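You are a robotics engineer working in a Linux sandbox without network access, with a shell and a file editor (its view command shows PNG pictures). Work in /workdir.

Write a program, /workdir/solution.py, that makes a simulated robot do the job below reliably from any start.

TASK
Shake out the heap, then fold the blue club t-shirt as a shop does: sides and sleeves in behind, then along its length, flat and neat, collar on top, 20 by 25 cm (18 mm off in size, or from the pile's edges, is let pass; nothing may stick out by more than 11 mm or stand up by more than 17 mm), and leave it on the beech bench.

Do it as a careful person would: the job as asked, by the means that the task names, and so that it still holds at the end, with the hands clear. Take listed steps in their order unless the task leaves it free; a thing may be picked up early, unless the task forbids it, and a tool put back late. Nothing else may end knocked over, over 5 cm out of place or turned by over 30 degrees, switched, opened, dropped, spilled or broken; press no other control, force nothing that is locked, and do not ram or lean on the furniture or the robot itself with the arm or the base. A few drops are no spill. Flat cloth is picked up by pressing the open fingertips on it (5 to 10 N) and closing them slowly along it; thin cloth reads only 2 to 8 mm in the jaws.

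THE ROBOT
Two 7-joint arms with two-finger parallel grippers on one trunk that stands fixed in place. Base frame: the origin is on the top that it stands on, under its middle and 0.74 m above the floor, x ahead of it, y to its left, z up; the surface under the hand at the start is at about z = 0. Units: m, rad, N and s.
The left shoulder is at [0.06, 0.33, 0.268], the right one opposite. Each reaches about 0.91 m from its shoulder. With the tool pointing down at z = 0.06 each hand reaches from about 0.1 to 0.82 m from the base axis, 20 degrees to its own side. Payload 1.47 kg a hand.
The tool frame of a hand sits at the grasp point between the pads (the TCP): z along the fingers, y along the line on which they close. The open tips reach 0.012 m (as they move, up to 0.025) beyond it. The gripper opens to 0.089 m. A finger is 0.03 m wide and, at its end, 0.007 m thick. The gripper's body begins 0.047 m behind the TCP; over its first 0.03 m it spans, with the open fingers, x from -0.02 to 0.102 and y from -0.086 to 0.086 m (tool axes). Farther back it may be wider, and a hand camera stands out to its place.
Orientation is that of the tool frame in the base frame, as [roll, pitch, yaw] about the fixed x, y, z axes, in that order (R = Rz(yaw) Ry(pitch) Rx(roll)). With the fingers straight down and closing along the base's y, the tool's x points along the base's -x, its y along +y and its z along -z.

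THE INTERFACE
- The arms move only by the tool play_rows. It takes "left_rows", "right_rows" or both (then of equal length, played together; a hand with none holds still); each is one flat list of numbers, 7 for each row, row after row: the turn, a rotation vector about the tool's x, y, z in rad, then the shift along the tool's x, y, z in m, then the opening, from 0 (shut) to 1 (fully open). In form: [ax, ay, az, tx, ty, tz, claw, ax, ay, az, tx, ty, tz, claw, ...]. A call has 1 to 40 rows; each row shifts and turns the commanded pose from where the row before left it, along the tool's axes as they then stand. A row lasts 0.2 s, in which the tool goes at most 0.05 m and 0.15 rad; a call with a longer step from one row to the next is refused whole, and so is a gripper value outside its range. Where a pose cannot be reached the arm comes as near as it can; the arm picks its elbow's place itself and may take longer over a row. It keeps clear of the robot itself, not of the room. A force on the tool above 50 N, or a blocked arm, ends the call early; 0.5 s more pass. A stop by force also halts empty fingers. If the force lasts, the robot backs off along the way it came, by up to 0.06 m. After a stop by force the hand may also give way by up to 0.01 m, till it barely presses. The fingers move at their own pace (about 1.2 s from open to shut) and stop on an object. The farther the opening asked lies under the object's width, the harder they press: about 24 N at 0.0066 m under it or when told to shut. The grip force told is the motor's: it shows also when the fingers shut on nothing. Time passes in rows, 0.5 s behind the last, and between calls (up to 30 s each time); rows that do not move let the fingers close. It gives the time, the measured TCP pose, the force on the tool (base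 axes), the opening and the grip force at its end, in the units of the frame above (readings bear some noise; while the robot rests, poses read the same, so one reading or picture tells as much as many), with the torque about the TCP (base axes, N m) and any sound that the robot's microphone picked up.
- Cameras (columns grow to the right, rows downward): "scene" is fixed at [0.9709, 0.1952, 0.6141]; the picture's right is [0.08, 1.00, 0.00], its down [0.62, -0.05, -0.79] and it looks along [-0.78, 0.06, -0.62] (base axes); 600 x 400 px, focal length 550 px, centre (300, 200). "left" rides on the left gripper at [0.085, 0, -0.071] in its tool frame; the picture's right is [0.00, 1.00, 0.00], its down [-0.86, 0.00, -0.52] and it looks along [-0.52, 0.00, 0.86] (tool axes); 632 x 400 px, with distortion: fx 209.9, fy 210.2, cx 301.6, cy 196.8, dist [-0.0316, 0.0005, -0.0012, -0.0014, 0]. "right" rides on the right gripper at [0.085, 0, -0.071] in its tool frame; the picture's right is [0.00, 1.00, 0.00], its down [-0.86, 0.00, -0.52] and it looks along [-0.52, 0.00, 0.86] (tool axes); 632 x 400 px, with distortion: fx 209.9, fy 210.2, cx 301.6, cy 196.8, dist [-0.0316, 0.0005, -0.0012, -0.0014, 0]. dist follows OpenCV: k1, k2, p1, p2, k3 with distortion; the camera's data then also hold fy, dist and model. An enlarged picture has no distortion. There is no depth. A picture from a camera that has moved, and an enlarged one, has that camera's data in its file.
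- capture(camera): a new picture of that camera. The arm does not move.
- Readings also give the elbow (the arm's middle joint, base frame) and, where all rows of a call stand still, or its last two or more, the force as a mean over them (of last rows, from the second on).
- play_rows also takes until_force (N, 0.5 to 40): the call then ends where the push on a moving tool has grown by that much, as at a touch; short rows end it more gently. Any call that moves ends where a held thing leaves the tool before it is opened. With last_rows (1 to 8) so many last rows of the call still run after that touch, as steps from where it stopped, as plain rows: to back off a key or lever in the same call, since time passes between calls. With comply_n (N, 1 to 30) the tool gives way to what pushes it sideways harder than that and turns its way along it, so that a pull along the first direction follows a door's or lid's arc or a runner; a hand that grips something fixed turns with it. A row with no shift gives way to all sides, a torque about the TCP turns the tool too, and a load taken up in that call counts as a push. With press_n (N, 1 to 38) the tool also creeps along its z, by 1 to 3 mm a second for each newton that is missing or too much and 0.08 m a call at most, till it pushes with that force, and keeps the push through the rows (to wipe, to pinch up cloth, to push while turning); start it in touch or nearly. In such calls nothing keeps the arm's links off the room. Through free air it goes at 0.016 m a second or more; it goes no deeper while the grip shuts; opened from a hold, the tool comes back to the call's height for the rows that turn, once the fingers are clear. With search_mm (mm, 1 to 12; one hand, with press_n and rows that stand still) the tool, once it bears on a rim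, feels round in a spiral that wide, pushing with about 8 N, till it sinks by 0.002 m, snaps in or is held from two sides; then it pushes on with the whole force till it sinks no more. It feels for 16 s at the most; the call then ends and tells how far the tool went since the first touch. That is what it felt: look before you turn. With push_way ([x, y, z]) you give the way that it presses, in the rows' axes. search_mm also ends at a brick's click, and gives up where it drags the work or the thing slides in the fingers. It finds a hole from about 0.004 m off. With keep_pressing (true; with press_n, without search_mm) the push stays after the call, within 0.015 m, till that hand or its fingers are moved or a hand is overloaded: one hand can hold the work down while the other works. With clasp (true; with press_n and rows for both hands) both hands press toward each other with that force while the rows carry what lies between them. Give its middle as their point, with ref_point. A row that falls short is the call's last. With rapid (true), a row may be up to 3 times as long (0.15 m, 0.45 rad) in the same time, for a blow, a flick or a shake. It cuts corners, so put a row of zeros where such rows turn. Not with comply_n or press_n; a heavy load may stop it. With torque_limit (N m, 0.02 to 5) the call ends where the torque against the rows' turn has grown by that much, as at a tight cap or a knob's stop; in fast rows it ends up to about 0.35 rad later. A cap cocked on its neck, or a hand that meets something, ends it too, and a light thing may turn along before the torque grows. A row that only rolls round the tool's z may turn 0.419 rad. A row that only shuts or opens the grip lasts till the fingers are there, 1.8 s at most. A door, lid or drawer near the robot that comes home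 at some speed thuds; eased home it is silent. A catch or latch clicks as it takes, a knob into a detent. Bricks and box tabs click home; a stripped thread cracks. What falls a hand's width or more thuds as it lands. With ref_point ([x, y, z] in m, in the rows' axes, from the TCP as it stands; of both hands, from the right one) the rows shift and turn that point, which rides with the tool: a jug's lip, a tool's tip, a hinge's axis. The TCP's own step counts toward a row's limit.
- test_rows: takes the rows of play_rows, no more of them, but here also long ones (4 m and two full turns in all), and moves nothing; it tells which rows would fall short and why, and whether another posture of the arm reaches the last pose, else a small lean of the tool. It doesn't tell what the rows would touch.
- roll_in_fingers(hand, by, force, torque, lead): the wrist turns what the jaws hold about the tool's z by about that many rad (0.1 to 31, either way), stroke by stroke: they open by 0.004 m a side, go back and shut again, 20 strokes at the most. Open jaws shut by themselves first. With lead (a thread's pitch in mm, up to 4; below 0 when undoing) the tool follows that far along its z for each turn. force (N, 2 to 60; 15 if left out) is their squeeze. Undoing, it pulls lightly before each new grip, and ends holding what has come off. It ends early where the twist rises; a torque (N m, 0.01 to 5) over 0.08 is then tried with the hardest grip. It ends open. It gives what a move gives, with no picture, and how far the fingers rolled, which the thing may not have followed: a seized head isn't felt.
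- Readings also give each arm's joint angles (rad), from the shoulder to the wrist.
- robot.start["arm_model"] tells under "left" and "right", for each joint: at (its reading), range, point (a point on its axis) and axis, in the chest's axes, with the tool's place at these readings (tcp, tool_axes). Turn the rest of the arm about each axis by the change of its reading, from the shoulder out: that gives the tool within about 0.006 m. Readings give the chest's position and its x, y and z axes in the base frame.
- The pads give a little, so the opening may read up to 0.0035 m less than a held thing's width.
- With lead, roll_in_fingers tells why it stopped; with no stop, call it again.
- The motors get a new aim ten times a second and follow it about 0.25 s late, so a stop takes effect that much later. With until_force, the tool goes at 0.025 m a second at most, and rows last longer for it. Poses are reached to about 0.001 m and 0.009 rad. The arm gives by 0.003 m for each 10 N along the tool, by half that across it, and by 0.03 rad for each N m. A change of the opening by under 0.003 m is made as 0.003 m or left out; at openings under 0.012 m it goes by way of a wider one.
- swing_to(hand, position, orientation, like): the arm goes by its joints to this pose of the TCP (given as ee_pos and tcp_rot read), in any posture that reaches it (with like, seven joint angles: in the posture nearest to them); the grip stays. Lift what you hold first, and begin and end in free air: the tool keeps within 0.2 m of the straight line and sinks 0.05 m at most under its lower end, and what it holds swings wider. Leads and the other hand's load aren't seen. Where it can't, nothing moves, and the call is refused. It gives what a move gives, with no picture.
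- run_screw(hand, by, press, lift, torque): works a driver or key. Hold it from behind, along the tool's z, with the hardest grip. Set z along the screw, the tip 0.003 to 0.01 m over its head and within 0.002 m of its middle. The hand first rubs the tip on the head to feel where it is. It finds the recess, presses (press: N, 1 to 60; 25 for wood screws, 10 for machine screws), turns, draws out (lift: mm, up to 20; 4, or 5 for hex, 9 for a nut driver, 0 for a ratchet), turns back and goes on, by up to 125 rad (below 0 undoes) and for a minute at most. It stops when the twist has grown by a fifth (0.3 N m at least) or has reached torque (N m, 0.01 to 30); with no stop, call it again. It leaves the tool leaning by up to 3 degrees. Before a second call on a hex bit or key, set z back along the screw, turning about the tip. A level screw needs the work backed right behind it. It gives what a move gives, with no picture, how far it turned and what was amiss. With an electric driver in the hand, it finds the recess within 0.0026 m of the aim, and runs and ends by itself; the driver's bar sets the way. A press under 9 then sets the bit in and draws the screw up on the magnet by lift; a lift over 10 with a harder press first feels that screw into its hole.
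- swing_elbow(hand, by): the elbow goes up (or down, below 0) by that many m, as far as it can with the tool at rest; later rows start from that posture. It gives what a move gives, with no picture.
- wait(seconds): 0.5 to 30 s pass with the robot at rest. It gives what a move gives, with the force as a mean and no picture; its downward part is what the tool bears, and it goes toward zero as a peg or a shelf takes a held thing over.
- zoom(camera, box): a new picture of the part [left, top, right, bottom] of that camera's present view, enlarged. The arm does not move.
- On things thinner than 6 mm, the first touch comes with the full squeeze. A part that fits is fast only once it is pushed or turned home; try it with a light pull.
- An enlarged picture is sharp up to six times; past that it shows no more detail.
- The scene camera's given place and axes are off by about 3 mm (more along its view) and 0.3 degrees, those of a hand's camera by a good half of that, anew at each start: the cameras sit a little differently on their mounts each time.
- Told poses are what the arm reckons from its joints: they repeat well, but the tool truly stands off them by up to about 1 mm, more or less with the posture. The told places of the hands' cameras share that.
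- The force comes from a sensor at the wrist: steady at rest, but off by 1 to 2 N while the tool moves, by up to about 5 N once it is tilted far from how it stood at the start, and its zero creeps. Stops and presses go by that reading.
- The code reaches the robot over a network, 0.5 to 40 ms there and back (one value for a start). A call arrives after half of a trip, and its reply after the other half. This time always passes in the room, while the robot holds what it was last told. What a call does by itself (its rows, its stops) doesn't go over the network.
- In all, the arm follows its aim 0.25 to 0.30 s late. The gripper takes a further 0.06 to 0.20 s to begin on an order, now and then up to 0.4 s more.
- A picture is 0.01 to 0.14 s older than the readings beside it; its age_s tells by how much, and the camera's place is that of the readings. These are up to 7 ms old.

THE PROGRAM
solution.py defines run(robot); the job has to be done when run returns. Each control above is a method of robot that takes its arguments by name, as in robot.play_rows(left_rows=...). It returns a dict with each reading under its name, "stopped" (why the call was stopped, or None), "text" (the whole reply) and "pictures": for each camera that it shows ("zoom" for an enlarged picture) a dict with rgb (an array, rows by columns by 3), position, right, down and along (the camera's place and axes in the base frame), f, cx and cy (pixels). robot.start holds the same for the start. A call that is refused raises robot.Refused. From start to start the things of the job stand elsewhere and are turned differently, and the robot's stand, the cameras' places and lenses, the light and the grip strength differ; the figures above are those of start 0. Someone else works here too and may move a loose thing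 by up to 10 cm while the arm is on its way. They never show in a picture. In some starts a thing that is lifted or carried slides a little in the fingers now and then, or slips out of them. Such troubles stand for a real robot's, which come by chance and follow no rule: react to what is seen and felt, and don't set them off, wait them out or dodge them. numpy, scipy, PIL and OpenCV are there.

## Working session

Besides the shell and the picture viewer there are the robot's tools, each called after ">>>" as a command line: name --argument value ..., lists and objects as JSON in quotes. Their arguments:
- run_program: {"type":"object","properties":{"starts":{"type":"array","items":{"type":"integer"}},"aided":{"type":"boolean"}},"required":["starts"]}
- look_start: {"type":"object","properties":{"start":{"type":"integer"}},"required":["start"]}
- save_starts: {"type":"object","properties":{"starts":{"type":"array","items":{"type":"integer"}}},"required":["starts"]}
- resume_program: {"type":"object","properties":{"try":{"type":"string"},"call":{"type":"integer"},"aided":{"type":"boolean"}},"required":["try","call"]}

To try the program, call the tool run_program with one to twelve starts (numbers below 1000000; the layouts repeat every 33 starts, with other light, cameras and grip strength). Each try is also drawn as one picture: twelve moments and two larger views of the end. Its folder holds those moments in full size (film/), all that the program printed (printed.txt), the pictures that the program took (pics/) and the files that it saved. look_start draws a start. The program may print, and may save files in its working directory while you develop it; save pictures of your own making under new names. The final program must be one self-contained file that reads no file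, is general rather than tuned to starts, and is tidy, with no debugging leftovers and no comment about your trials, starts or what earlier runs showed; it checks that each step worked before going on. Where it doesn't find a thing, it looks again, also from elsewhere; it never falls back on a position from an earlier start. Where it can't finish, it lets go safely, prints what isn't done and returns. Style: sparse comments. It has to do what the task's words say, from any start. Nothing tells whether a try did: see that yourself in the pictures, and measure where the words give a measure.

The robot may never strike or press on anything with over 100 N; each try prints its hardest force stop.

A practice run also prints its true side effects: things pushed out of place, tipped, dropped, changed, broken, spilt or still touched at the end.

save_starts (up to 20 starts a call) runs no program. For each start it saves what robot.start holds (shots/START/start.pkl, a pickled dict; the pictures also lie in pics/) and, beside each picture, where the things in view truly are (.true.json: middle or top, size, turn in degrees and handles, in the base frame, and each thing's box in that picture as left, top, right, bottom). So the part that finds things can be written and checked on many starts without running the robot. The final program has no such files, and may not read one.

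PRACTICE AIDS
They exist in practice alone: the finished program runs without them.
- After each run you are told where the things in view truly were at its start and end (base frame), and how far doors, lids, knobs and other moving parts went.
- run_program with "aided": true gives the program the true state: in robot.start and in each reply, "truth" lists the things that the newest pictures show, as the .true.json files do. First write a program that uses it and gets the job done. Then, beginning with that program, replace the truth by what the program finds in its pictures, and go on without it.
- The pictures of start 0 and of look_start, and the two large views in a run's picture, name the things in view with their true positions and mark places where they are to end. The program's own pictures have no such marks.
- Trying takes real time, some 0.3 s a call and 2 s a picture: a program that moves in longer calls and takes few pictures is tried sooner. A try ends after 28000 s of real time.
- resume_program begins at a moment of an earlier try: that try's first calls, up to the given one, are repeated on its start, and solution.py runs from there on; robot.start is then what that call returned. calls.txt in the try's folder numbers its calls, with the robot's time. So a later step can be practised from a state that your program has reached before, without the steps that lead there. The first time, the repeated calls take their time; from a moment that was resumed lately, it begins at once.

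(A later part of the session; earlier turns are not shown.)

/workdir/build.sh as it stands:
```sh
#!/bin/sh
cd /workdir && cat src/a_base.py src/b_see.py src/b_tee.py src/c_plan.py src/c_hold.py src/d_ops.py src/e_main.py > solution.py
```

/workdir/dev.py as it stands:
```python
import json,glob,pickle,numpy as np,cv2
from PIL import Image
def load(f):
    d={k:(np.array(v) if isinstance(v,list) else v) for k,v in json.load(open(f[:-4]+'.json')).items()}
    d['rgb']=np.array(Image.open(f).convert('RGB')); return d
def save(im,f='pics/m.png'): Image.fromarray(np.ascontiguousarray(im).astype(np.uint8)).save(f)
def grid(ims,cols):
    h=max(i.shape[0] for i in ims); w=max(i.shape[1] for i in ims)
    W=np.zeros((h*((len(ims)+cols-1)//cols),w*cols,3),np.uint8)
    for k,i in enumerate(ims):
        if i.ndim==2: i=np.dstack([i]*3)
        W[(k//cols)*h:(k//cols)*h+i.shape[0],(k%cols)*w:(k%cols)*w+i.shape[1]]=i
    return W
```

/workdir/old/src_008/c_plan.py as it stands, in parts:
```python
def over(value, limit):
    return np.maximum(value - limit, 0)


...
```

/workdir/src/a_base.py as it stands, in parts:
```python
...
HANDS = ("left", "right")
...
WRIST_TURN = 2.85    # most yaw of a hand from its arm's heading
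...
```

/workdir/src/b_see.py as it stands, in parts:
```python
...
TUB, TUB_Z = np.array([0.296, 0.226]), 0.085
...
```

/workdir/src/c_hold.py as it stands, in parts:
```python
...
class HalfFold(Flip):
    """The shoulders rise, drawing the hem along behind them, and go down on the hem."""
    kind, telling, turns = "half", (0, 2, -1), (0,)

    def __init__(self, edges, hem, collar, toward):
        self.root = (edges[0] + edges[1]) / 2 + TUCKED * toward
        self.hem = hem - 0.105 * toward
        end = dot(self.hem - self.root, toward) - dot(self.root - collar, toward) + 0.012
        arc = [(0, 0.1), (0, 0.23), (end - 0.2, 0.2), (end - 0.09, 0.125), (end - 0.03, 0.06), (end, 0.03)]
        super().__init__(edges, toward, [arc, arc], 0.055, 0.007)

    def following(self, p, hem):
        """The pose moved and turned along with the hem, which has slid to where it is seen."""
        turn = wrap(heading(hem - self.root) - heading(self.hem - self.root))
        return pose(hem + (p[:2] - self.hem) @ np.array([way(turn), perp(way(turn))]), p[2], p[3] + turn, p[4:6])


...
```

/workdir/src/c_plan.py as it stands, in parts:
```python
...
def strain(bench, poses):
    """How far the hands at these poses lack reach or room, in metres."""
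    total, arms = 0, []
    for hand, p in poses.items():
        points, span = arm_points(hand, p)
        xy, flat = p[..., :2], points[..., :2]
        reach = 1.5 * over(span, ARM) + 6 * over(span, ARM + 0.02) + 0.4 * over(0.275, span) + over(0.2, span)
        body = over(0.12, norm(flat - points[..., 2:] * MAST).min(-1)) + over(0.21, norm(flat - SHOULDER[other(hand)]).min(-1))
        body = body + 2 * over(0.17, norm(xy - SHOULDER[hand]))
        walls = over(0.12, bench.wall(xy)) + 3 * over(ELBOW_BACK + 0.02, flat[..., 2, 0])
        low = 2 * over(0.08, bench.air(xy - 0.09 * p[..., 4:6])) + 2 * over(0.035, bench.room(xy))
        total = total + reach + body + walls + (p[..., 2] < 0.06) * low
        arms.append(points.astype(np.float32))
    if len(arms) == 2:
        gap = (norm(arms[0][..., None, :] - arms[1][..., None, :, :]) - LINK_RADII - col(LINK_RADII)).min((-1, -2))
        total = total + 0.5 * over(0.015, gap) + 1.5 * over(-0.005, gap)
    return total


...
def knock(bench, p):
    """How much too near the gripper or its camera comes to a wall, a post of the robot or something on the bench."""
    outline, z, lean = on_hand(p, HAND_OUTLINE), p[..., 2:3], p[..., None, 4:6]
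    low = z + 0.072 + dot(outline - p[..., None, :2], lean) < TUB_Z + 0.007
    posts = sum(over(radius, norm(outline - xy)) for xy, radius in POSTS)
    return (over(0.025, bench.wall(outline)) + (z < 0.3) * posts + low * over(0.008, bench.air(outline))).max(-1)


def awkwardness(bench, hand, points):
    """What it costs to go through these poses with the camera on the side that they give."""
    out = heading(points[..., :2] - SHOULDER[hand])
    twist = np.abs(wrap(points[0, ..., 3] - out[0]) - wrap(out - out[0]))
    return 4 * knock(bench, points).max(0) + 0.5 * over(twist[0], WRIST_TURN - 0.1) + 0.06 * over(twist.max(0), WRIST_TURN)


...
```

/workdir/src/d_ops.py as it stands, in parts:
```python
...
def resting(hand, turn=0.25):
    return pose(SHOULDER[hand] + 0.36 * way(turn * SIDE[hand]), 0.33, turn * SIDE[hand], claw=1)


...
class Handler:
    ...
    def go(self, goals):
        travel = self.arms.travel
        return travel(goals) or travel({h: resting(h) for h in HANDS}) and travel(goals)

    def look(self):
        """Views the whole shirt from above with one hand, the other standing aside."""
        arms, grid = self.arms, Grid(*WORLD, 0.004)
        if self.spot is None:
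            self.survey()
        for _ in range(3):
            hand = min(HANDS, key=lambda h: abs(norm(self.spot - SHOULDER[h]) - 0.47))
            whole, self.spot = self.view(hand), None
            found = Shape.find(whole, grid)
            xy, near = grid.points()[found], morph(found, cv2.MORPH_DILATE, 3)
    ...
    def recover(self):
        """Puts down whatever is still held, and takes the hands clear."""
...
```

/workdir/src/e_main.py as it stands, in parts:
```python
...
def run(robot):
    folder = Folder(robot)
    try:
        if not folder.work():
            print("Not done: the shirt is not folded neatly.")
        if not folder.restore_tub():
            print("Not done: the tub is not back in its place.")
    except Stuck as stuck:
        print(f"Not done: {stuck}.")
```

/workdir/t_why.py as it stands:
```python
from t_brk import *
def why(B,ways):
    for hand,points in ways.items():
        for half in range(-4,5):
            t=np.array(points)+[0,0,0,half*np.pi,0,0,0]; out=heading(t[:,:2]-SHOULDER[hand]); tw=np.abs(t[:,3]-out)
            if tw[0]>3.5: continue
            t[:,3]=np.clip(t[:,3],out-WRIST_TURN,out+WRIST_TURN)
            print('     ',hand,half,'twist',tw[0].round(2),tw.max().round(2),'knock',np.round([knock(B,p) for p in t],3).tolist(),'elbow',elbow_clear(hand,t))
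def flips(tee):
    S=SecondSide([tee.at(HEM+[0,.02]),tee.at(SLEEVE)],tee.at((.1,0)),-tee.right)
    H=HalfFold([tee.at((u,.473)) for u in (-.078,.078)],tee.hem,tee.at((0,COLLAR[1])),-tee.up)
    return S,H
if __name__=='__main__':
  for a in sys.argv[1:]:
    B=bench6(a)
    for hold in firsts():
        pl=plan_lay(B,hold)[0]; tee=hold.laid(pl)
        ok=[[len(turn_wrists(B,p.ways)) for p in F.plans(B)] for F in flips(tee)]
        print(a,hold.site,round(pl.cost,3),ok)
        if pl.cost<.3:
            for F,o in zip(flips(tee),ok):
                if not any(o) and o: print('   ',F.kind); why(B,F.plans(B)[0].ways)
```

```bash
cd /workdir && python - <<'E'
import re
p='src/c_plan.py'; s=open(p).read()
s=s.replace("""        total = total + 0.5 * over(0.015, gap) + 1.5 * over(-0.005, gap)
""","""        gap = gap - 0.035 * (poses["left"][..., 2] > 0.3)
        total = total + 0.5 * over(0.015, gap) + 1.5 * over(-0.005, gap)
""")
open(p,'w').write(s)
p='src/e_main.py'; s=open(p).read()
s=s.replace("""            print("Not done: the tub is not back in its place.")
    except Stuck as stuck:
        print(f"Not done: {stuck}.")
""","""            print("Not done: the tub is not back in its place.")
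    except Stuck as stuck:
        print(f"Not done: {stuck}.")
    folder.rest()
""")
open(p,'w').write(s)
p='src/d_ops.py'; s=open(p).read()
s=s.replace("""    def look(self):
""","""    def rest(self):
        try:
            self.go({h: resting(h) for h in HANDS})
        except Trouble:
            self.recover()

    def look(self):
""")
open(p,'w').write(s)
E
./build.sh; python t_terms.py 024_start10:8 024_start2:8 024_start3:8 024_start6:8 024_start19:8 024_start26:8 024_start32:8| cut -c1-200 | grep -A1 "^  (\|tub"
```

```text
024_start10:8 tub [ 0.16 -0.66] [ 0.33 -0.43]
  ('left', -1) 0.187
     p l[-0.05, -0.1, 0.39] trunk=0.080 | r[0.13, -0.5, 0.39]  gap 0.038
--
  ('left', 1) 0.342
     p l[0.32, -0.5, 0.39] osh=0.011 | r[-0.05, -0.29, 0.39] sh=0.101 gap 0.016
--
024_start2:8 tub [ 0.15 -0.63] [ 0.22 -0.51]
  ('left', -1) 0.134
     p l[-0.05, -0.1, 0.39] trunk=0.080 | r[0.13, -0.5, 0.39]  gap 0.038
--
  ('left', 1) 0.27
     p l[0.4, 0.17, 0.39]  | r[0.69, -0.15, 0.39]  gap 0.273
--
024_start3:8 tub [ 0.16 -0.65] [ 0.32 -0.49]
  ('left', -1) 0.167
     p l[-0.04, -0.14, 0.39] trunk=0.086 | r[0.17, -0.51, 0.39]  gap 0.009
--
  ('left', 1) 0.301
     p l[0.4, 0.17, 0.39]  | r[0.69, -0.15, 0.39]  gap 0.273
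--
024_start6:8 tub [ 0.16 -0.62] [ 0.29 -0.55]
  ('left', -1) 0.174
     p l[-0.04, -0.14, 0.39] trunk=0.086 | r[0.17, -0.51, 0.39]  gap 0.009
--
  ('left', 1) 0.294
     p l[0.4, 0.17, 0.39]  | r[0.69, -0.15, 0.39]  gap 0.273
--
024_start19:8 tub [ 0.18 -0.67] [ 0.36 -0.46]
  ('left', -1) 0.16
     p l[-0.05, -0.12, 0.39] trunk=0.068 | r[0.13, -0.51, 0.39]  gap 0.029
--
  ('left', 1) 0.309
     p l[0.4, 0.17, 0.39]  | r[0.69, -0.15, 0.39]  gap 0.273
--
024_start26:8 tub [ 0.18 -0.67] [ 0.39 -0.43]
  ('left', -1) 0.167
     p l[-0.04, -0.14, 0.39] trunk=0.086 | r[0.17, -0.51, 0.39]  gap 0.009
--
  ('left', 1) 0.313
     p l[0.38, 0.22, 0.39]  | r[0.71, -0.07, 0.39]  gap 0.272
--
024_start32:8 tub [ 0.18 -0.7 ] [ 0.37 -0.46]
  ('left', -1) 0.145
     p l[-0.05, -0.12, 0.39] trunk=0.068 | r[0.13, -0.51, 0.39]  gap 0.029
--
  ('left', 1) 0.301
     p l[0.4, 0.17, 0.39]  | r[0.69, -0.15, 0.39]  gap 0.273
```

```bash
cd /workdir && sed -i 's/0.5 \* over(0.015, gap) + 1.5 \* over(-0.005, gap)/0.5 * over(0.015, gap) + 3 * over(-0.005, gap)/' src/c_plan.py && ./build.sh; python t_terms.py 024_start3:8 024_start6:8  024_start26:8 | cut -c1-200 | grep -A1 "^  (\|tub"; timeout 500 python t_mock.py 25:8/1 21/1 11/1 2>&1 | tail -20
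```

```text
024_start3:8 tub [ 0.16 -0.65] [ 0.32 -0.49]
  ('left', -1) 0.193
     p l[-0.03, -0.1, 0.39] trunk=0.088 | r[0.14, -0.5, 0.39]  gap 0.035
--
  ('left', 1) 0.301
     p l[0.4, 0.17, 0.39]  | r[0.69, -0.15, 0.39]  gap 0.273
--
024_start6:8 tub [ 0.16 -0.62] [ 0.29 -0.55]
  ('left', -1) 0.205
     p l[-0.04, -0.14, 0.39] trunk=0.086 | r[0.17, -0.51, 0.39]  gap 0.009
--
  ('left', 1) 0.294
     p l[0.4, 0.17, 0.39]  | r[0.69, -0.15, 0.39]  gap 0.273
--
024_start26:8 tub [ 0.18 -0.67] [ 0.39 -0.43]
  ('left', -1) 0.169
     p l[-0.05, -0.1, 0.39] trunk=0.080 | r[0.13, -0.5, 0.39]  gap 0.038
--
  ('left', 1) 0.313
     p l[0.38, 0.22, 0.39]  | r[0.71, -0.07, 0.39]  gap 0.272
014_start25:8 1 False ['cone', 'blind', 'side', 'first', 'second', 'half'] 225 34
014_start21 1 False ['cone', 'blind', 'side', 'side', 'first', 'second', 'side', 'first', 'second', 'side'] 267 63
014_start11 1 False ['cone', 'blind', 'side', 'first', 'side', 'first', 'side', 'first', 'second', 'side'] 267 75
```

```bash
cd /workdir && grep -v "   play\|   swing [0-9]" log.txt | tail -150 | grep "DID\|STRIP\|FIRST\|try\|TROUBLE\|refused\|test\|expected\|SITES\|PILE\|BAD\|GOOD" | cut -c1-230 | tail -70
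```

```text
grep: log.txt: No such file or directory
```

```bash
cd /workdir && cat lib.py mock.py | head -120; ls -t /tmp/*.txt /tmp/*/log.txt 2>/dev/null | head
```

```text
from dev import *
import sys,time,os
SRC=''.join(open(f'src/{f}.py').read() for f in ('a_base','b_see','b_tee','c_plan','c_hold','d_ops','e_main'))
exec(SRC.replace('open("log.txt", "a")','open("/tmp/log.txt","w")').replace('open(f"look','open(f"/tmp/look').replace('open(f"pile','open(f"/tmp/pile'))
def survey_pics(d,n=4): return [load(f) for f in [f for f in sorted(glob.glob(d+'/pics/*.png')) if not f.split('/')[-1].startswith('000') and 'zoom' not in f and 'scene' not in f][:n]]
def shirt(T): return ([t for t in T or [] if "t-shirt" in t["name"]] or [None])[0]
def getshape(f):
    whole,tiles,T=pickle.load(open(f,'rb'))[:3]
    return Shape(whole,tiles),shirt(T)
def canvas(s,px,span=0.72):
    mid=(s.outline.min(0)+s.outline.max(0))/2
    g=Grid(mid-span/2,mid+span/2,span/px)
    i=s.grid.index(g.points()).astype(np.float32); k=span/px/s.grid.cell
    im=cv2.remap(cv2.GaussianBlur(s.rgb,(0,0),max(k/3,.3)),i[...,1],i[...,0],cv2.INTER_LINEAR,borderValue=(90,90,90))
    im=np.ascontiguousarray(np.clip((im/255)**0.7*255,0,255).astype(np.uint8)[::-1,::-1])
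    return im,lambda p: tuple(int(x) for x in (np.array(g.shape)-1-g.index(np.array(p[:2])))[::-1])
"""kinematic stand-in robot, only to catch python errors"""
from dev import *
import sys
from scipy.spatial.transform import Rotation as Ro
class Refused(Exception): pass
class Mock:
    Refused=Refused
    def __init__(s,run,start,paint):
        s.start=pickle.load(open(f'shots/{start}/start.pkl','rb'))
        s.st={k:v for k,v in s.start.items() if k!='pictures'}
        s.survey=[]
        s.paint=paint; s.n=0; s.yaw={}
        for h,sg in (('left',1),('right',-1)):
            p=np.array(s.st[h+'_ee_pos']); s.yaw[h]=np.arctan2(p[1]-.33*sg,p[0]-.06)+sg*s.st[h+'_joint angles'][6]
    def fr(s,h): return np.array(s.st[h+'_ee_pos']),Ro.from_euler('xyz',s.st[h+'_tcp_rot']).as_matrix()
    def reply(s,**k):
        d=dict(s.st); d.update(stopped=None,text='',pictures={}); d.update(k); return d
    def play_rows(s,left_rows=None,right_rows=None,rapid=False,**o):
        for h,rows,sg in (('left',left_rows,1),('right',right_rows,-1)):
            if rows is None: continue
            rows=np.array(rows).reshape(-1,7); assert len(rows)<=40 and np.isfinite(rows).all()
            p,R=s.fr(h)
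            for r in rows:
                k=3 if rapid else 1
                assert np.linalg.norm(r[:3])<=.15*k+1e-6 and np.linalg.norm(r[3:6])<=.05*k+1e-6,(h,r)
                assert 0<=r[6]<=1
                p=p+R@r[3:6]; s.yaw[h]+=(R@r[:3])[2]; R=R@Ro.from_rotvec(r[:3]).as_matrix()
            s.st[h+'_ee_pos']=list(p); s.st[h+'_tcp_rot']=list(Ro.from_matrix(R).as_euler('xyz'))
            s.st[h+'_finger_gap']=max(rows[-1,6]*.089,.002)
            s.st[h+'_joint angles']=[0,-.3,0,1.9,0,1.4,sg*(s.yaw[h]-np.arctan2(p[1]-.33*sg,p[0]-.06))]
        s.st['clock']+=.2*len(left_rows or right_rows)/7+.5
        return s.reply()
    def test_rows(s,**k): return s.reply()
    def wait(s,seconds): s.st['clock']+=seconds; return s.reply()
    def swing_to(s,hand,position,orientation,like):
        s.st[hand+'_ee_pos']=list(position); s.st[hand+'_tcp_rot']=list(orientation); s.st[hand+'_joint angles']=list(like); sg=1 if hand=='left' else -1
        assert abs(like[6])<3.05
        s.yaw[hand]=np.arctan2(position[1]-.33*sg,position[0]-.06)+sg*like[6]; s.st['clock']+=2.5
        return s.reply()
    def swing_elbow(s,**k): return s.reply()
    def cam(s,h):
        p,R=s.fr(h)
        return dict(position=p+R@[.085,0,-.071],right=R@[0,1.,0],down=R@[-.856,0,-.517],along=R@[-.517,0,.856],f=210.,cx=301.6,cy=196.8)
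    def render(s,c):
        v,u=np.indices((400,632))+.5
        d=c['along']+((u-c['cx'])/c['f'])[...,None]*c['right']+((v-c['cy'])/c['f'])[...,None]*c['down']
        t=(0.004-c['position'][2])/np.minimum(d[...,2],-1e-3)
        c['rgb']=s.paint(s,(c['position']+t[...,None]*d)[...,:2]); return c
    def capture(s,camera):
        if camera!='scene' and s.survey: pic=s.survey.pop(0)
        else: s.n+=1; pic=s.render(s.cam('left' if camera=='scene' else camera))
        return s.reply(pictures={camera:pic},**({'truth':s.truth} if hasattr(s,'truth') else {}))
    def zoom(s,camera,box):
        assert box[0]>=0 and box[1]>=0 and box[2]<=632 and box[3]<=400,box
        c=s.cam(camera); k=min(632/(box[2]-box[0]),400/(box[3]-box[1]))
        c.update(f=210*k,cx=316+(301.6-(box[0]+box[2])/2)*k,cy=200+(196.8-(box[1]+box[3])/2)*k)
        return s.reply(pictures={'zoom':s.render(c)})
/tmp/log.txt
/tmp/o.txt
```

```bash
cd /workdir && grep "DID\|STRIP\|FIRST\|try\|TROUBLE\|refused\|test\|expected\|SITES\|PILE\|BAD\|GOOD" /tmp/log.txt | cut -c1-230 | tail -75
```

```text
[46]   try cone 0.001 [0.61, 0.015] [-0.978, 0.208] [-0.208, -0.978]
[46] DID cone 23.8
[48]   try blind 0.005 [0.295, 0.285] [0.866, -0.5] [0.5, 0.866]
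[49] DID blind 52.1
[53]   try side 0.089 [0.22, 0.285] [0.588, -0.809] [0.809, 0.588]
[53] DID side 86.0
[59]   try side 0.004 [0.265, 0.27] [0.669, -0.743] [0.743, 0.669]
[59] DID side 115.5
[65]   try first 0.272 [0.25, 0.255] [0.407, -0.914] [0.914, 0.407]
[65] DID first 142.7
[66]   expected 1.323 0.0 False
[66] STRIP [0.29, 0.471] [0.0, 0.0, 0.089, 0.022] 1.062 [[-0.145, 0.145], [-0.145, 0.145], [-0.145, 0.145], [-0.145, 0.224], [-0.145, 0.183]]
[66] FIRST 0.985 0.0 [-0.113, -0.112] 0.004 [0.266, 0.371]
[66]   try second 0.049 [0.504, -0.001, 0.008, 0.419, -0.365, -0.163, 0.337] [0.363, 0.316, 0.02, 0.419, -0.183, -0.081, 0.0] [0.149, -0.066, 0.008, -2.723, -0.365, -0.163, 0.337] [0.077, 0.096, 0.016, -2.723, -0.183, -0.081, 0.0]
[66] DID second 164.2
[67]   expected 0.476 0.0 False
[67] STRIP [0.2, 0.485] [0.0, 0.0, 0.0, 0.009] 0.987 [[-0.1, 0.1], [-0.1, 0.1], [-0.1, 0.1], [-0.1, 0.1], [-0.1, 0.1]]
[67]   try half 0.238 [0.458, 0.33, 0.008, 1.991, 0.0, 0.0, 0.337] [0.131, 0.184, 0.028, 1.991, -0.163, 0.365, 0.0] [0.522, 0.188, 0.008, -1.151, 0.0, 0.0, 0.337] [0.194, 0.042, 0.028, -1.151, -0.163, 0.365, 0.0]
[76] SITES {('left', 1): 0.287, ('left', -1): 0.63, ('right', -1): 0.471, ('right', 1): 0.348}
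[78]   try side 0.003 [0.295, 0.255] [0.588, -0.809] [0.809, 0.588]
[78] DID side 191.5
[83]   try first 0.287 [0.31, 0.27] [0.309, -0.951] [0.951, 0.309]
[83]   try first 0.322 [0.25, 0.255] [0.407, -0.914] [0.914, 0.407]
[84] DID first 218.7
[85]   expected 1.32 0.0 False
[85] STRIP [0.289, 0.471] [0.001, 0.0, 0.088, 0.022] 1.063 [[-0.144, 0.145], [-0.144, 0.144], [-0.144, 0.144], [-0.145, 0.224], [-0.145, 0.182]]
[85] FIRST 0.984 0.0 [-0.111, -0.112] 0.004 [0.266, 0.371]
[85]   try second 0.046 [0.504, -0.001, 0.008, 0.419, -0.365, -0.163, 0.337] [0.364, 0.315, 0.02, 0.419, -0.183, -0.081, 0.0] [0.149, -0.065, 0.008, -2.723, -0.365, -0.163, 0.337] [0.078, 0.094, 0.016, -2.723, -0.183, -0.081, 0.0]
[85] DID second 240.2
[85]   expected 0.475 0.0 False
[85] STRIP [0.2, 0.485] [0.0, 0.0, 0.0, 0.008] 0.987 [[-0.1, 0.1], [-0.1, 0.1], [-0.1, 0.1], [-0.1, 0.1], [-0.1, 0.1]]
[85]   try half 0.238 [0.458, 0.33, 0.008, 1.99, 0.0, 0.0, 0.337] [0.131, 0.184, 0.028, 1.99, -0.163, 0.365, 0.0] [0.521, 0.188, 0.008, -1.152, 0.0, 0.0, 0.337] [0.195, 0.043, 0.028, -1.152, -0.163, 0.365, 0.0]
[95] SITES {('left', 1): 0.293, ('left', -1): 0.63, ('right', -1): 0.471, ('right', 1): 0.348}
[96]   try side 0.003 [0.295, 0.255] [0.588, -0.809] [0.809, 0.588]
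[96] DID side 267.5
[106] SITES {('left', 1): 0.301, ('left', -1): 0.33, ('right', -1): 0.582, ('right', 1): 0.174}
[108]   try cone 0.001 [0.595, -0.0] [-0.978, -0.208] [0.208, -0.978]
[108] DID cone 23.8
[110]   try blind 0.006 [0.64, -0.24] [-0.995, 0.105] [0.105, 0.995]
[110] DID blind 52.5
[114]   try side 0.055 [0.235, -0.255] [0.5, 0.866] [-0.866, 0.5]
[114] DID side 81.8
[120]   try first 0.174 [0.265, -0.24] [0.407, 0.914] [-0.914, 0.407]
[120] DID first 109.0
[121]   expected 1.32 0.0 False
[121] STRIP [0.289, 0.471] [0.089, 0.0, 0.001, 0.022] 1.063 [[-0.145, 0.145], [-0.145, 0.145], [-0.145, 0.145], [-0.224, 0.145], [-0.183, 0.145]]
[121] FIRST 0.983 0.0 [-0.112, -0.112] 0.004 [0.266, 0.371]
[121]   try second 0.037 [0.164, 0.08, 0.008, 2.723, -0.365, 0.163, 0.337] [0.092, -0.08, 0.016, 2.723, -0.183, 0.081, 0.0] [0.519, 0.016, 0.008, -0.418, -0.183, 0.081, 0.337] [0.378, -0.301, 0.02, -0.418, -0.183, 0.081, 0.0]
[121]   try second 0.132 [0.519, 0.016, 0.008, -0.418, -0.183, 0.081, 0.337] [0.378, -0.301, 0.02, -0.418, 0.183, -0.081, 0.0] [0.174, 0.076, 0.008, 2.723, 0.0, 0.0, 0.337] [0.103, -0.085, 0.014, 2.723, 0.0, 0.0, 0.0]
[131] SITES {('left', 1): 0.302, ('left', -1): 0.33, ('right', -1): 0.582, ('right', 1): 0.224}
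[133]   try side 0.028 [0.295, -0.21] [0.407, 0.914] [-0.914, 0.407]
[133] DID side 136.5
[139]   try first 0.224 [0.265, -0.24] [0.407, 0.914] [-0.914, 0.407]
[139] DID first 163.5
[140]   expected 1.322 0.0 False
[140] STRIP [0.289, 0.47] [0.089, 0.0, 0.001, 0.023] 1.064 [[-0.145, 0.145], [-0.145, 0.145], [-0.145, 0.145], [-0.223, 0.145], [-0.185, 0.145]]
[140] FIRST 0.985 0.0 [-0.112, -0.112] 0.004 [0.266, 0.37]
[140]   try second 0.037 [0.164, 0.08, 0.008, 2.723, -0.365, 0.163, 0.337] [0.093, -0.08, 0.016, 2.723, -0.183, 0.081, 0.0] [0.519, 0.016, 0.008, -0.419, -0.183, 0.081, 0.337] [0.378, -0.3, 0.02, -0.419, -0.183, 0.081, 0.0]
[140]   try second 0.132 [0.519, 0.016, 0.008, -0.419, -0.183, 0.081, 0.337] [0.378, -0.3, 0.02, -0.419, 0.183, -0.081, 0.0] [0.174, 0.076, 0.008, 2.723, 0.0, 0.0, 0.337] [0.103, -0.084, 0.014, 2.723, 0.0, 0.0, 0.0]
[150] SITES {('left', 1): 0.303, ('left', -1): 0.33, ('right', -1): 0.582, ('right', 1): 0.253}
[151]   try side 0.028 [0.295, -0.21] [0.407, 0.914] [-0.914, 0.407]
[151] DID side 191.0
[157]   try first 0.253 [0.235, -0.24] [0.5, 0.866] [-0.866, 0.5]
[158] DID first 218.2
[159]   expected 1.322 0.0 False
[159] STRIP [0.289, 0.471] [0.089, 0.0, 0.0, 0.022] 1.063 [[-0.144, 0.144], [-0.144, 0.144], [-0.144, 0.144], [-0.225, 0.145], [-0.182, 0.145]]
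[159] FIRST 0.988 0.0 [-0.111, -0.112] 0.004 [0.265, 0.371]
[159]   try second 0.051 [0.168, 0.089, 0.008, 2.616, -0.346, 0.201, 0.337] [0.08, -0.062, 0.019, 2.616, -0.346, 0.201, 0.0] [0.524, -0.019, 0.008, -0.525, 0.0, 0.0, 0.337] [0.351, -0.317, 0.02, -0.525, -0.173, 0.1, 0.0]
[159] DID second 239.7
[160]   expected 0.474 0.0 False
[160] STRIP [0.2, 0.484] [0.0, 0.0, 0.0, 0.008] 0.988 [[-0.1, 0.1], [-0.1, 0.1], [-0.1, 0.1], [-0.1, 0.1], [-0.1, 0.1]]
[160]   try half 0.289 [0.512, -0.202, 0.008, 1.047, 0.0, 0.0, 0.337] [0.201, -0.022, 0.028, 1.047, -0.2, -0.346, 0.0] [0.435, -0.337, 0.008, -2.095, 0.0, 0.0, 0.337] [0.123, -0.157, 0.028, -2.095, -0.2, -0.346, 0.0]
[170] SITES {('left', 1): 0.304, ('left', -1): 0.33, ('right', -1): 0.582, ('right', 1): 0.271}
[171]   try side 0.01 [0.325, -0.195] [0.309, 0.951] [-0.951, 0.309]
[171] DID side 267.0
```

```bash
cd /workdir && python t_why.py 014_start21 014_start11 2>&1 | cut -c1-200
```

```text
014_start21 ('left', 1) 0.272 [[2, 1], [0]]
    half
      left -1 twist 1.15 1.15 knock [0.0, 0.0, 0.0, 0.0, 0.0, 0.0, 0.0, 0.0] elbow True
      left 0 twist 1.99 3.11 knock [0.0, 0.0, 0.0, 0.0, 0.0, 0.0, 0.0, 0.004] elbow True
      right 0 twist 1.99 2.38 knock [0.0, 0.0, 0.0, 0.0, 0.0, 0.003, 0.013, 0.001] elbow True
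      right 1 twist 1.15 1.15 knock [0.0, 0.0, 0.0, 0.0, 0.0, 0.0, 0.0, 0.0] elbow True
014_start21 ('left', -1) 0.63 [[0], [0]]
014_start21 ('right', -1) 0.471 [[2], [1]]
014_start21 ('right', 1) 0.348 [[2], [0]]
014_start11 ('left', 1) 0.301 [[2, 2], [1]]
014_start11 ('left', -1) 0.33 [[4], [1]]
014_start11 ('right', -1) 0.582 [[0], [0]]
014_start11 ('right', 1) 0.174 [[1, 1], [0]]
    half
      left -1 twist 1.18 1.18 knock [0.0, 0.0, 0.0, 0.0, 0.0, 0.0, 0.0, 0.0] elbow True
      left 0 twist 1.96 2.33 knock [0.0, 0.0, 0.0, 0.0, 0.0, 0.023, 0.029, 0.0] elbow True
      right 0 twist 2.02 3.07 knock [0.0, 0.0, 0.0, 0.0, 0.0, 0.0, 0.0, 0.0] elbow True
      right 1 twist 1.12 1.12 knock [0.0, 0.0, 0.0, 0.0, 0.0, 0.0, 0.0, 0.0] elbow True
```

```bash
cd /workdir && python - <<'E'
p='src/c_plan.py'; s=open(p).read()
s=s.replace("""    return 4 * knock(bench, points).max(0) + 0.5 * over(twist[0], WRIST_TURN - 0.1) + 0.06 * over(twist.max(0), WRIST_TURN)
""","""    return (np.interp(knock(bench, points).max(0), (0, 0.008, 0.1), (0, 0.03, 1.3))
            + 0.5 * over(twist[0], WRIST_TURN - 0.1) + 0.06 * over(twist.max(0), WRIST_TURN))
""")
open(p,'w').write(s)
p='src/c_hold.py'; s=open(p).read()
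s=s.replace('"half", (0, 2, -1), (0,)','"half", (0, 2, -2, -1), (0,)')
open(p,'w').write(s)
E
./build.sh; time python t_why.py 014_start21 014_start11 024_start0:8 024_start4:8 024_start7:8 024_start9:8 024_start13:8 024_start2:8 024_start10:8 024_start19:8 024_start32:8 2>&1 | cut -c1-200
```

```text
014_start21 ('left', 1) 0.413 [[2, 1], [1]]
014_start21 ('left', -1) 0.839 [[2], []]
014_start21 ('right', -1) 0.488 [[2], [0]]
014_start21 ('right', 1) 0.359 [[2], [0]]
014_start11 ('left', 1) 0.307 [[4, 0], [1]]
014_start11 ('left', -1) 0.342 [[4], [1]]
014_start11 ('right', -1) 0.691 [[0], [1]]
014_start11 ('right', 1) 0.277 [[2, 1], [1]]
024_start0:8 ('left', 1) 0.309 [[0, 0], [1]]
024_start0:8 ('left', -1) 0.104 [[1], [1]]
024_start0:8 ('right', -1) 0.091 [[4], [3]]
024_start0:8 ('right', 1) 0.054 [[4], [1, 1]]
Traceback (most recent call last):
  File "/workdir/t_why.py", line 15, in <module>
    B=bench6(a)
  File "/workdir/t_brk.py", line 8, in bench6
    if k: B.tub_home=B.tub; B=Bench([load(f) for f in fs[k:k+6]],B)
                              ~~~~~^^^^^^^^^^^^^^^^^^^^^^^^^^^^^^^^
  File "<string>", line 383, in __init__
  File "<string>", line 293, in morph
AttributeError: 'bool' object has no attribute 'astype'
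real	0m38.048s
user	0m35.650s
sys	0m2.327s
```

```bash
cd /workdir && for s in 0 4 7 9 13; do echo $s $(grep -c "^\[[0-9]*\] TUB" runs/024_start$s/log.txt) $(grep SITES runs/024_start$s/log.txt | tr '\n' ' '); done; time python t_why.py 024_start4 024_start7:8 024_start9:8 024_start13:8 024_start2:8 024_start10:8 024_start19:8 024_start32:8 2>&1 | cut -c1-200
```

```text
0 5 [70] SITES {('left', 1): 0.48, ('left', -1): 0.438, ('right', -1): 0.226, ('right', 1): 0.264} [178] SITES {('left', 1): 0.209, ('left', -1): 0.152, ('right', -1): 0.079, ('right', 1): 0.042}
4 1 [47] SITES {('left', 1): 0.027, ('left', -1): 0.072, ('right', -1): 0.217, ('right', 1): 0.038}
7 5 [67] SITES {('left', 1): 0.081, ('left', -1): 0.1, ('right', -1): 0.16, ('right', 1): 0.121} [177] SITES {('left', 1): 0.011, ('left', -1): 0.04, ('right', -1): 0.045, ('right', 1): 0.039}
9 5 [67] SITES {('left', 1): 0.518, ('left', -1): 0.458, ('right', -1): 0.193, ('right', 1): 0.223} [153] SITES {('left', 1): 0.518, ('left', -1): 0.458, ('right', -1): 0.193, ('right', 1): 0.223} [204] SITES {('left', 1): 0.518, ('left', -1): 0.458, ('right', -1): 0.193, ('right', 1): 0.223} [257] SITES {('left', 1): 0.518, ('left', -1): 0.458, ('right', -1): 0.193, ('right', 1): 0.223}
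13 5 [79] SITES {('left', 1): 0.207, ('left', -1): 0.31, ('right', -1): 0.153, ('right', 1): 0.088} [187] SITES {('left', 1): 0.059, ('left', -1): 0.236, ('right', -1): 0.06, ('right', 1): 0.029}
024_start4 ('left', 1) 0.027 [[2, 4], [1]]
024_start4 ('left', -1) 0.084 [[2], [2, 1]]
024_start4 ('right', -1) 0.173 [[2], [1]]
024_start4 ('right', 1) 0.038 [[2, 2], [1]]
024_start7:8 ('left', 1) 0.011 [[2, 4], [1]]
024_start7:8 ('left', -1) 0.051 [[2], [1, 1]]
024_start7:8 ('right', -1) 0.046 [[1], [1, 0]]
024_start7:8 ('right', 1) 0.05 [[2, 4], [1]]
024_start9:8 ('left', 1) 0.672 [[0, 0], [1]]
024_start9:8 ('left', -1) 0.575 [[0], [1]]
024_start9:8 ('right', -1) 0.325 [[2], [1]]
024_start9:8 ('right', 1) 0.469 [[2], [1]]
024_start13:8 ('left', 1) 0.08 [[4, 4], [1]]
024_start13:8 ('left', -1) 0.167 [[4], [1]]
024_start13:8 ('right', -1) 0.071 [[2], [3, 1]]
024_start13:8 ('right', 1) 0.029 [[2, 4], [1]]
024_start2:8 ('left', 1) 0.3 [[2], [1]]
024_start2:8 ('left', -1) 0.145 [[2], [1, 1]]
024_start2:8 ('right', -1) 0.459 [[0, 0], [1, 1]]
024_start2:8 ('right', 1) 0.449 [[2, 1], [1]]
024_start10:8 ('left', 1) 0.394 [[2], [1]]
024_start10:8 ('left', -1) 0.197 [[2], [1, 1]]
024_start10:8 ('right', -1) 0.495 [[0, 0], [1, 1]]
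024_start10:8 ('right', 1) 0.505 [[2, 1], [1]]
024_start19:8 ('left', 1) 0.351 [[2], [1]]
024_start19:8 ('left', -1) 0.174 [[2], [1, 1]]
024_start19:8 ('right', -1) 0.499 [[0, 0], [1, 1]]
024_start19:8 ('right', 1) 0.496 [[2, 1], [1]]
024_start32:8 ('left', 1) 0.343 [[2], [1]]
024_start32:8 ('left', -1) 0.159 [[2], [1, 1]]
024_start32:8 ('right', -1) 0.51 [[2], [1]]
024_start32:8 ('right', 1) 0.477 [[2, 1], [1]]
real	1m46.590s
user	1m37.806s
sys	0m7.830s
```

```bash
cd /workdir && ./build.sh && rm -rf old/src_025 && cp -r src old/src_025
```

```text
(no output)
```

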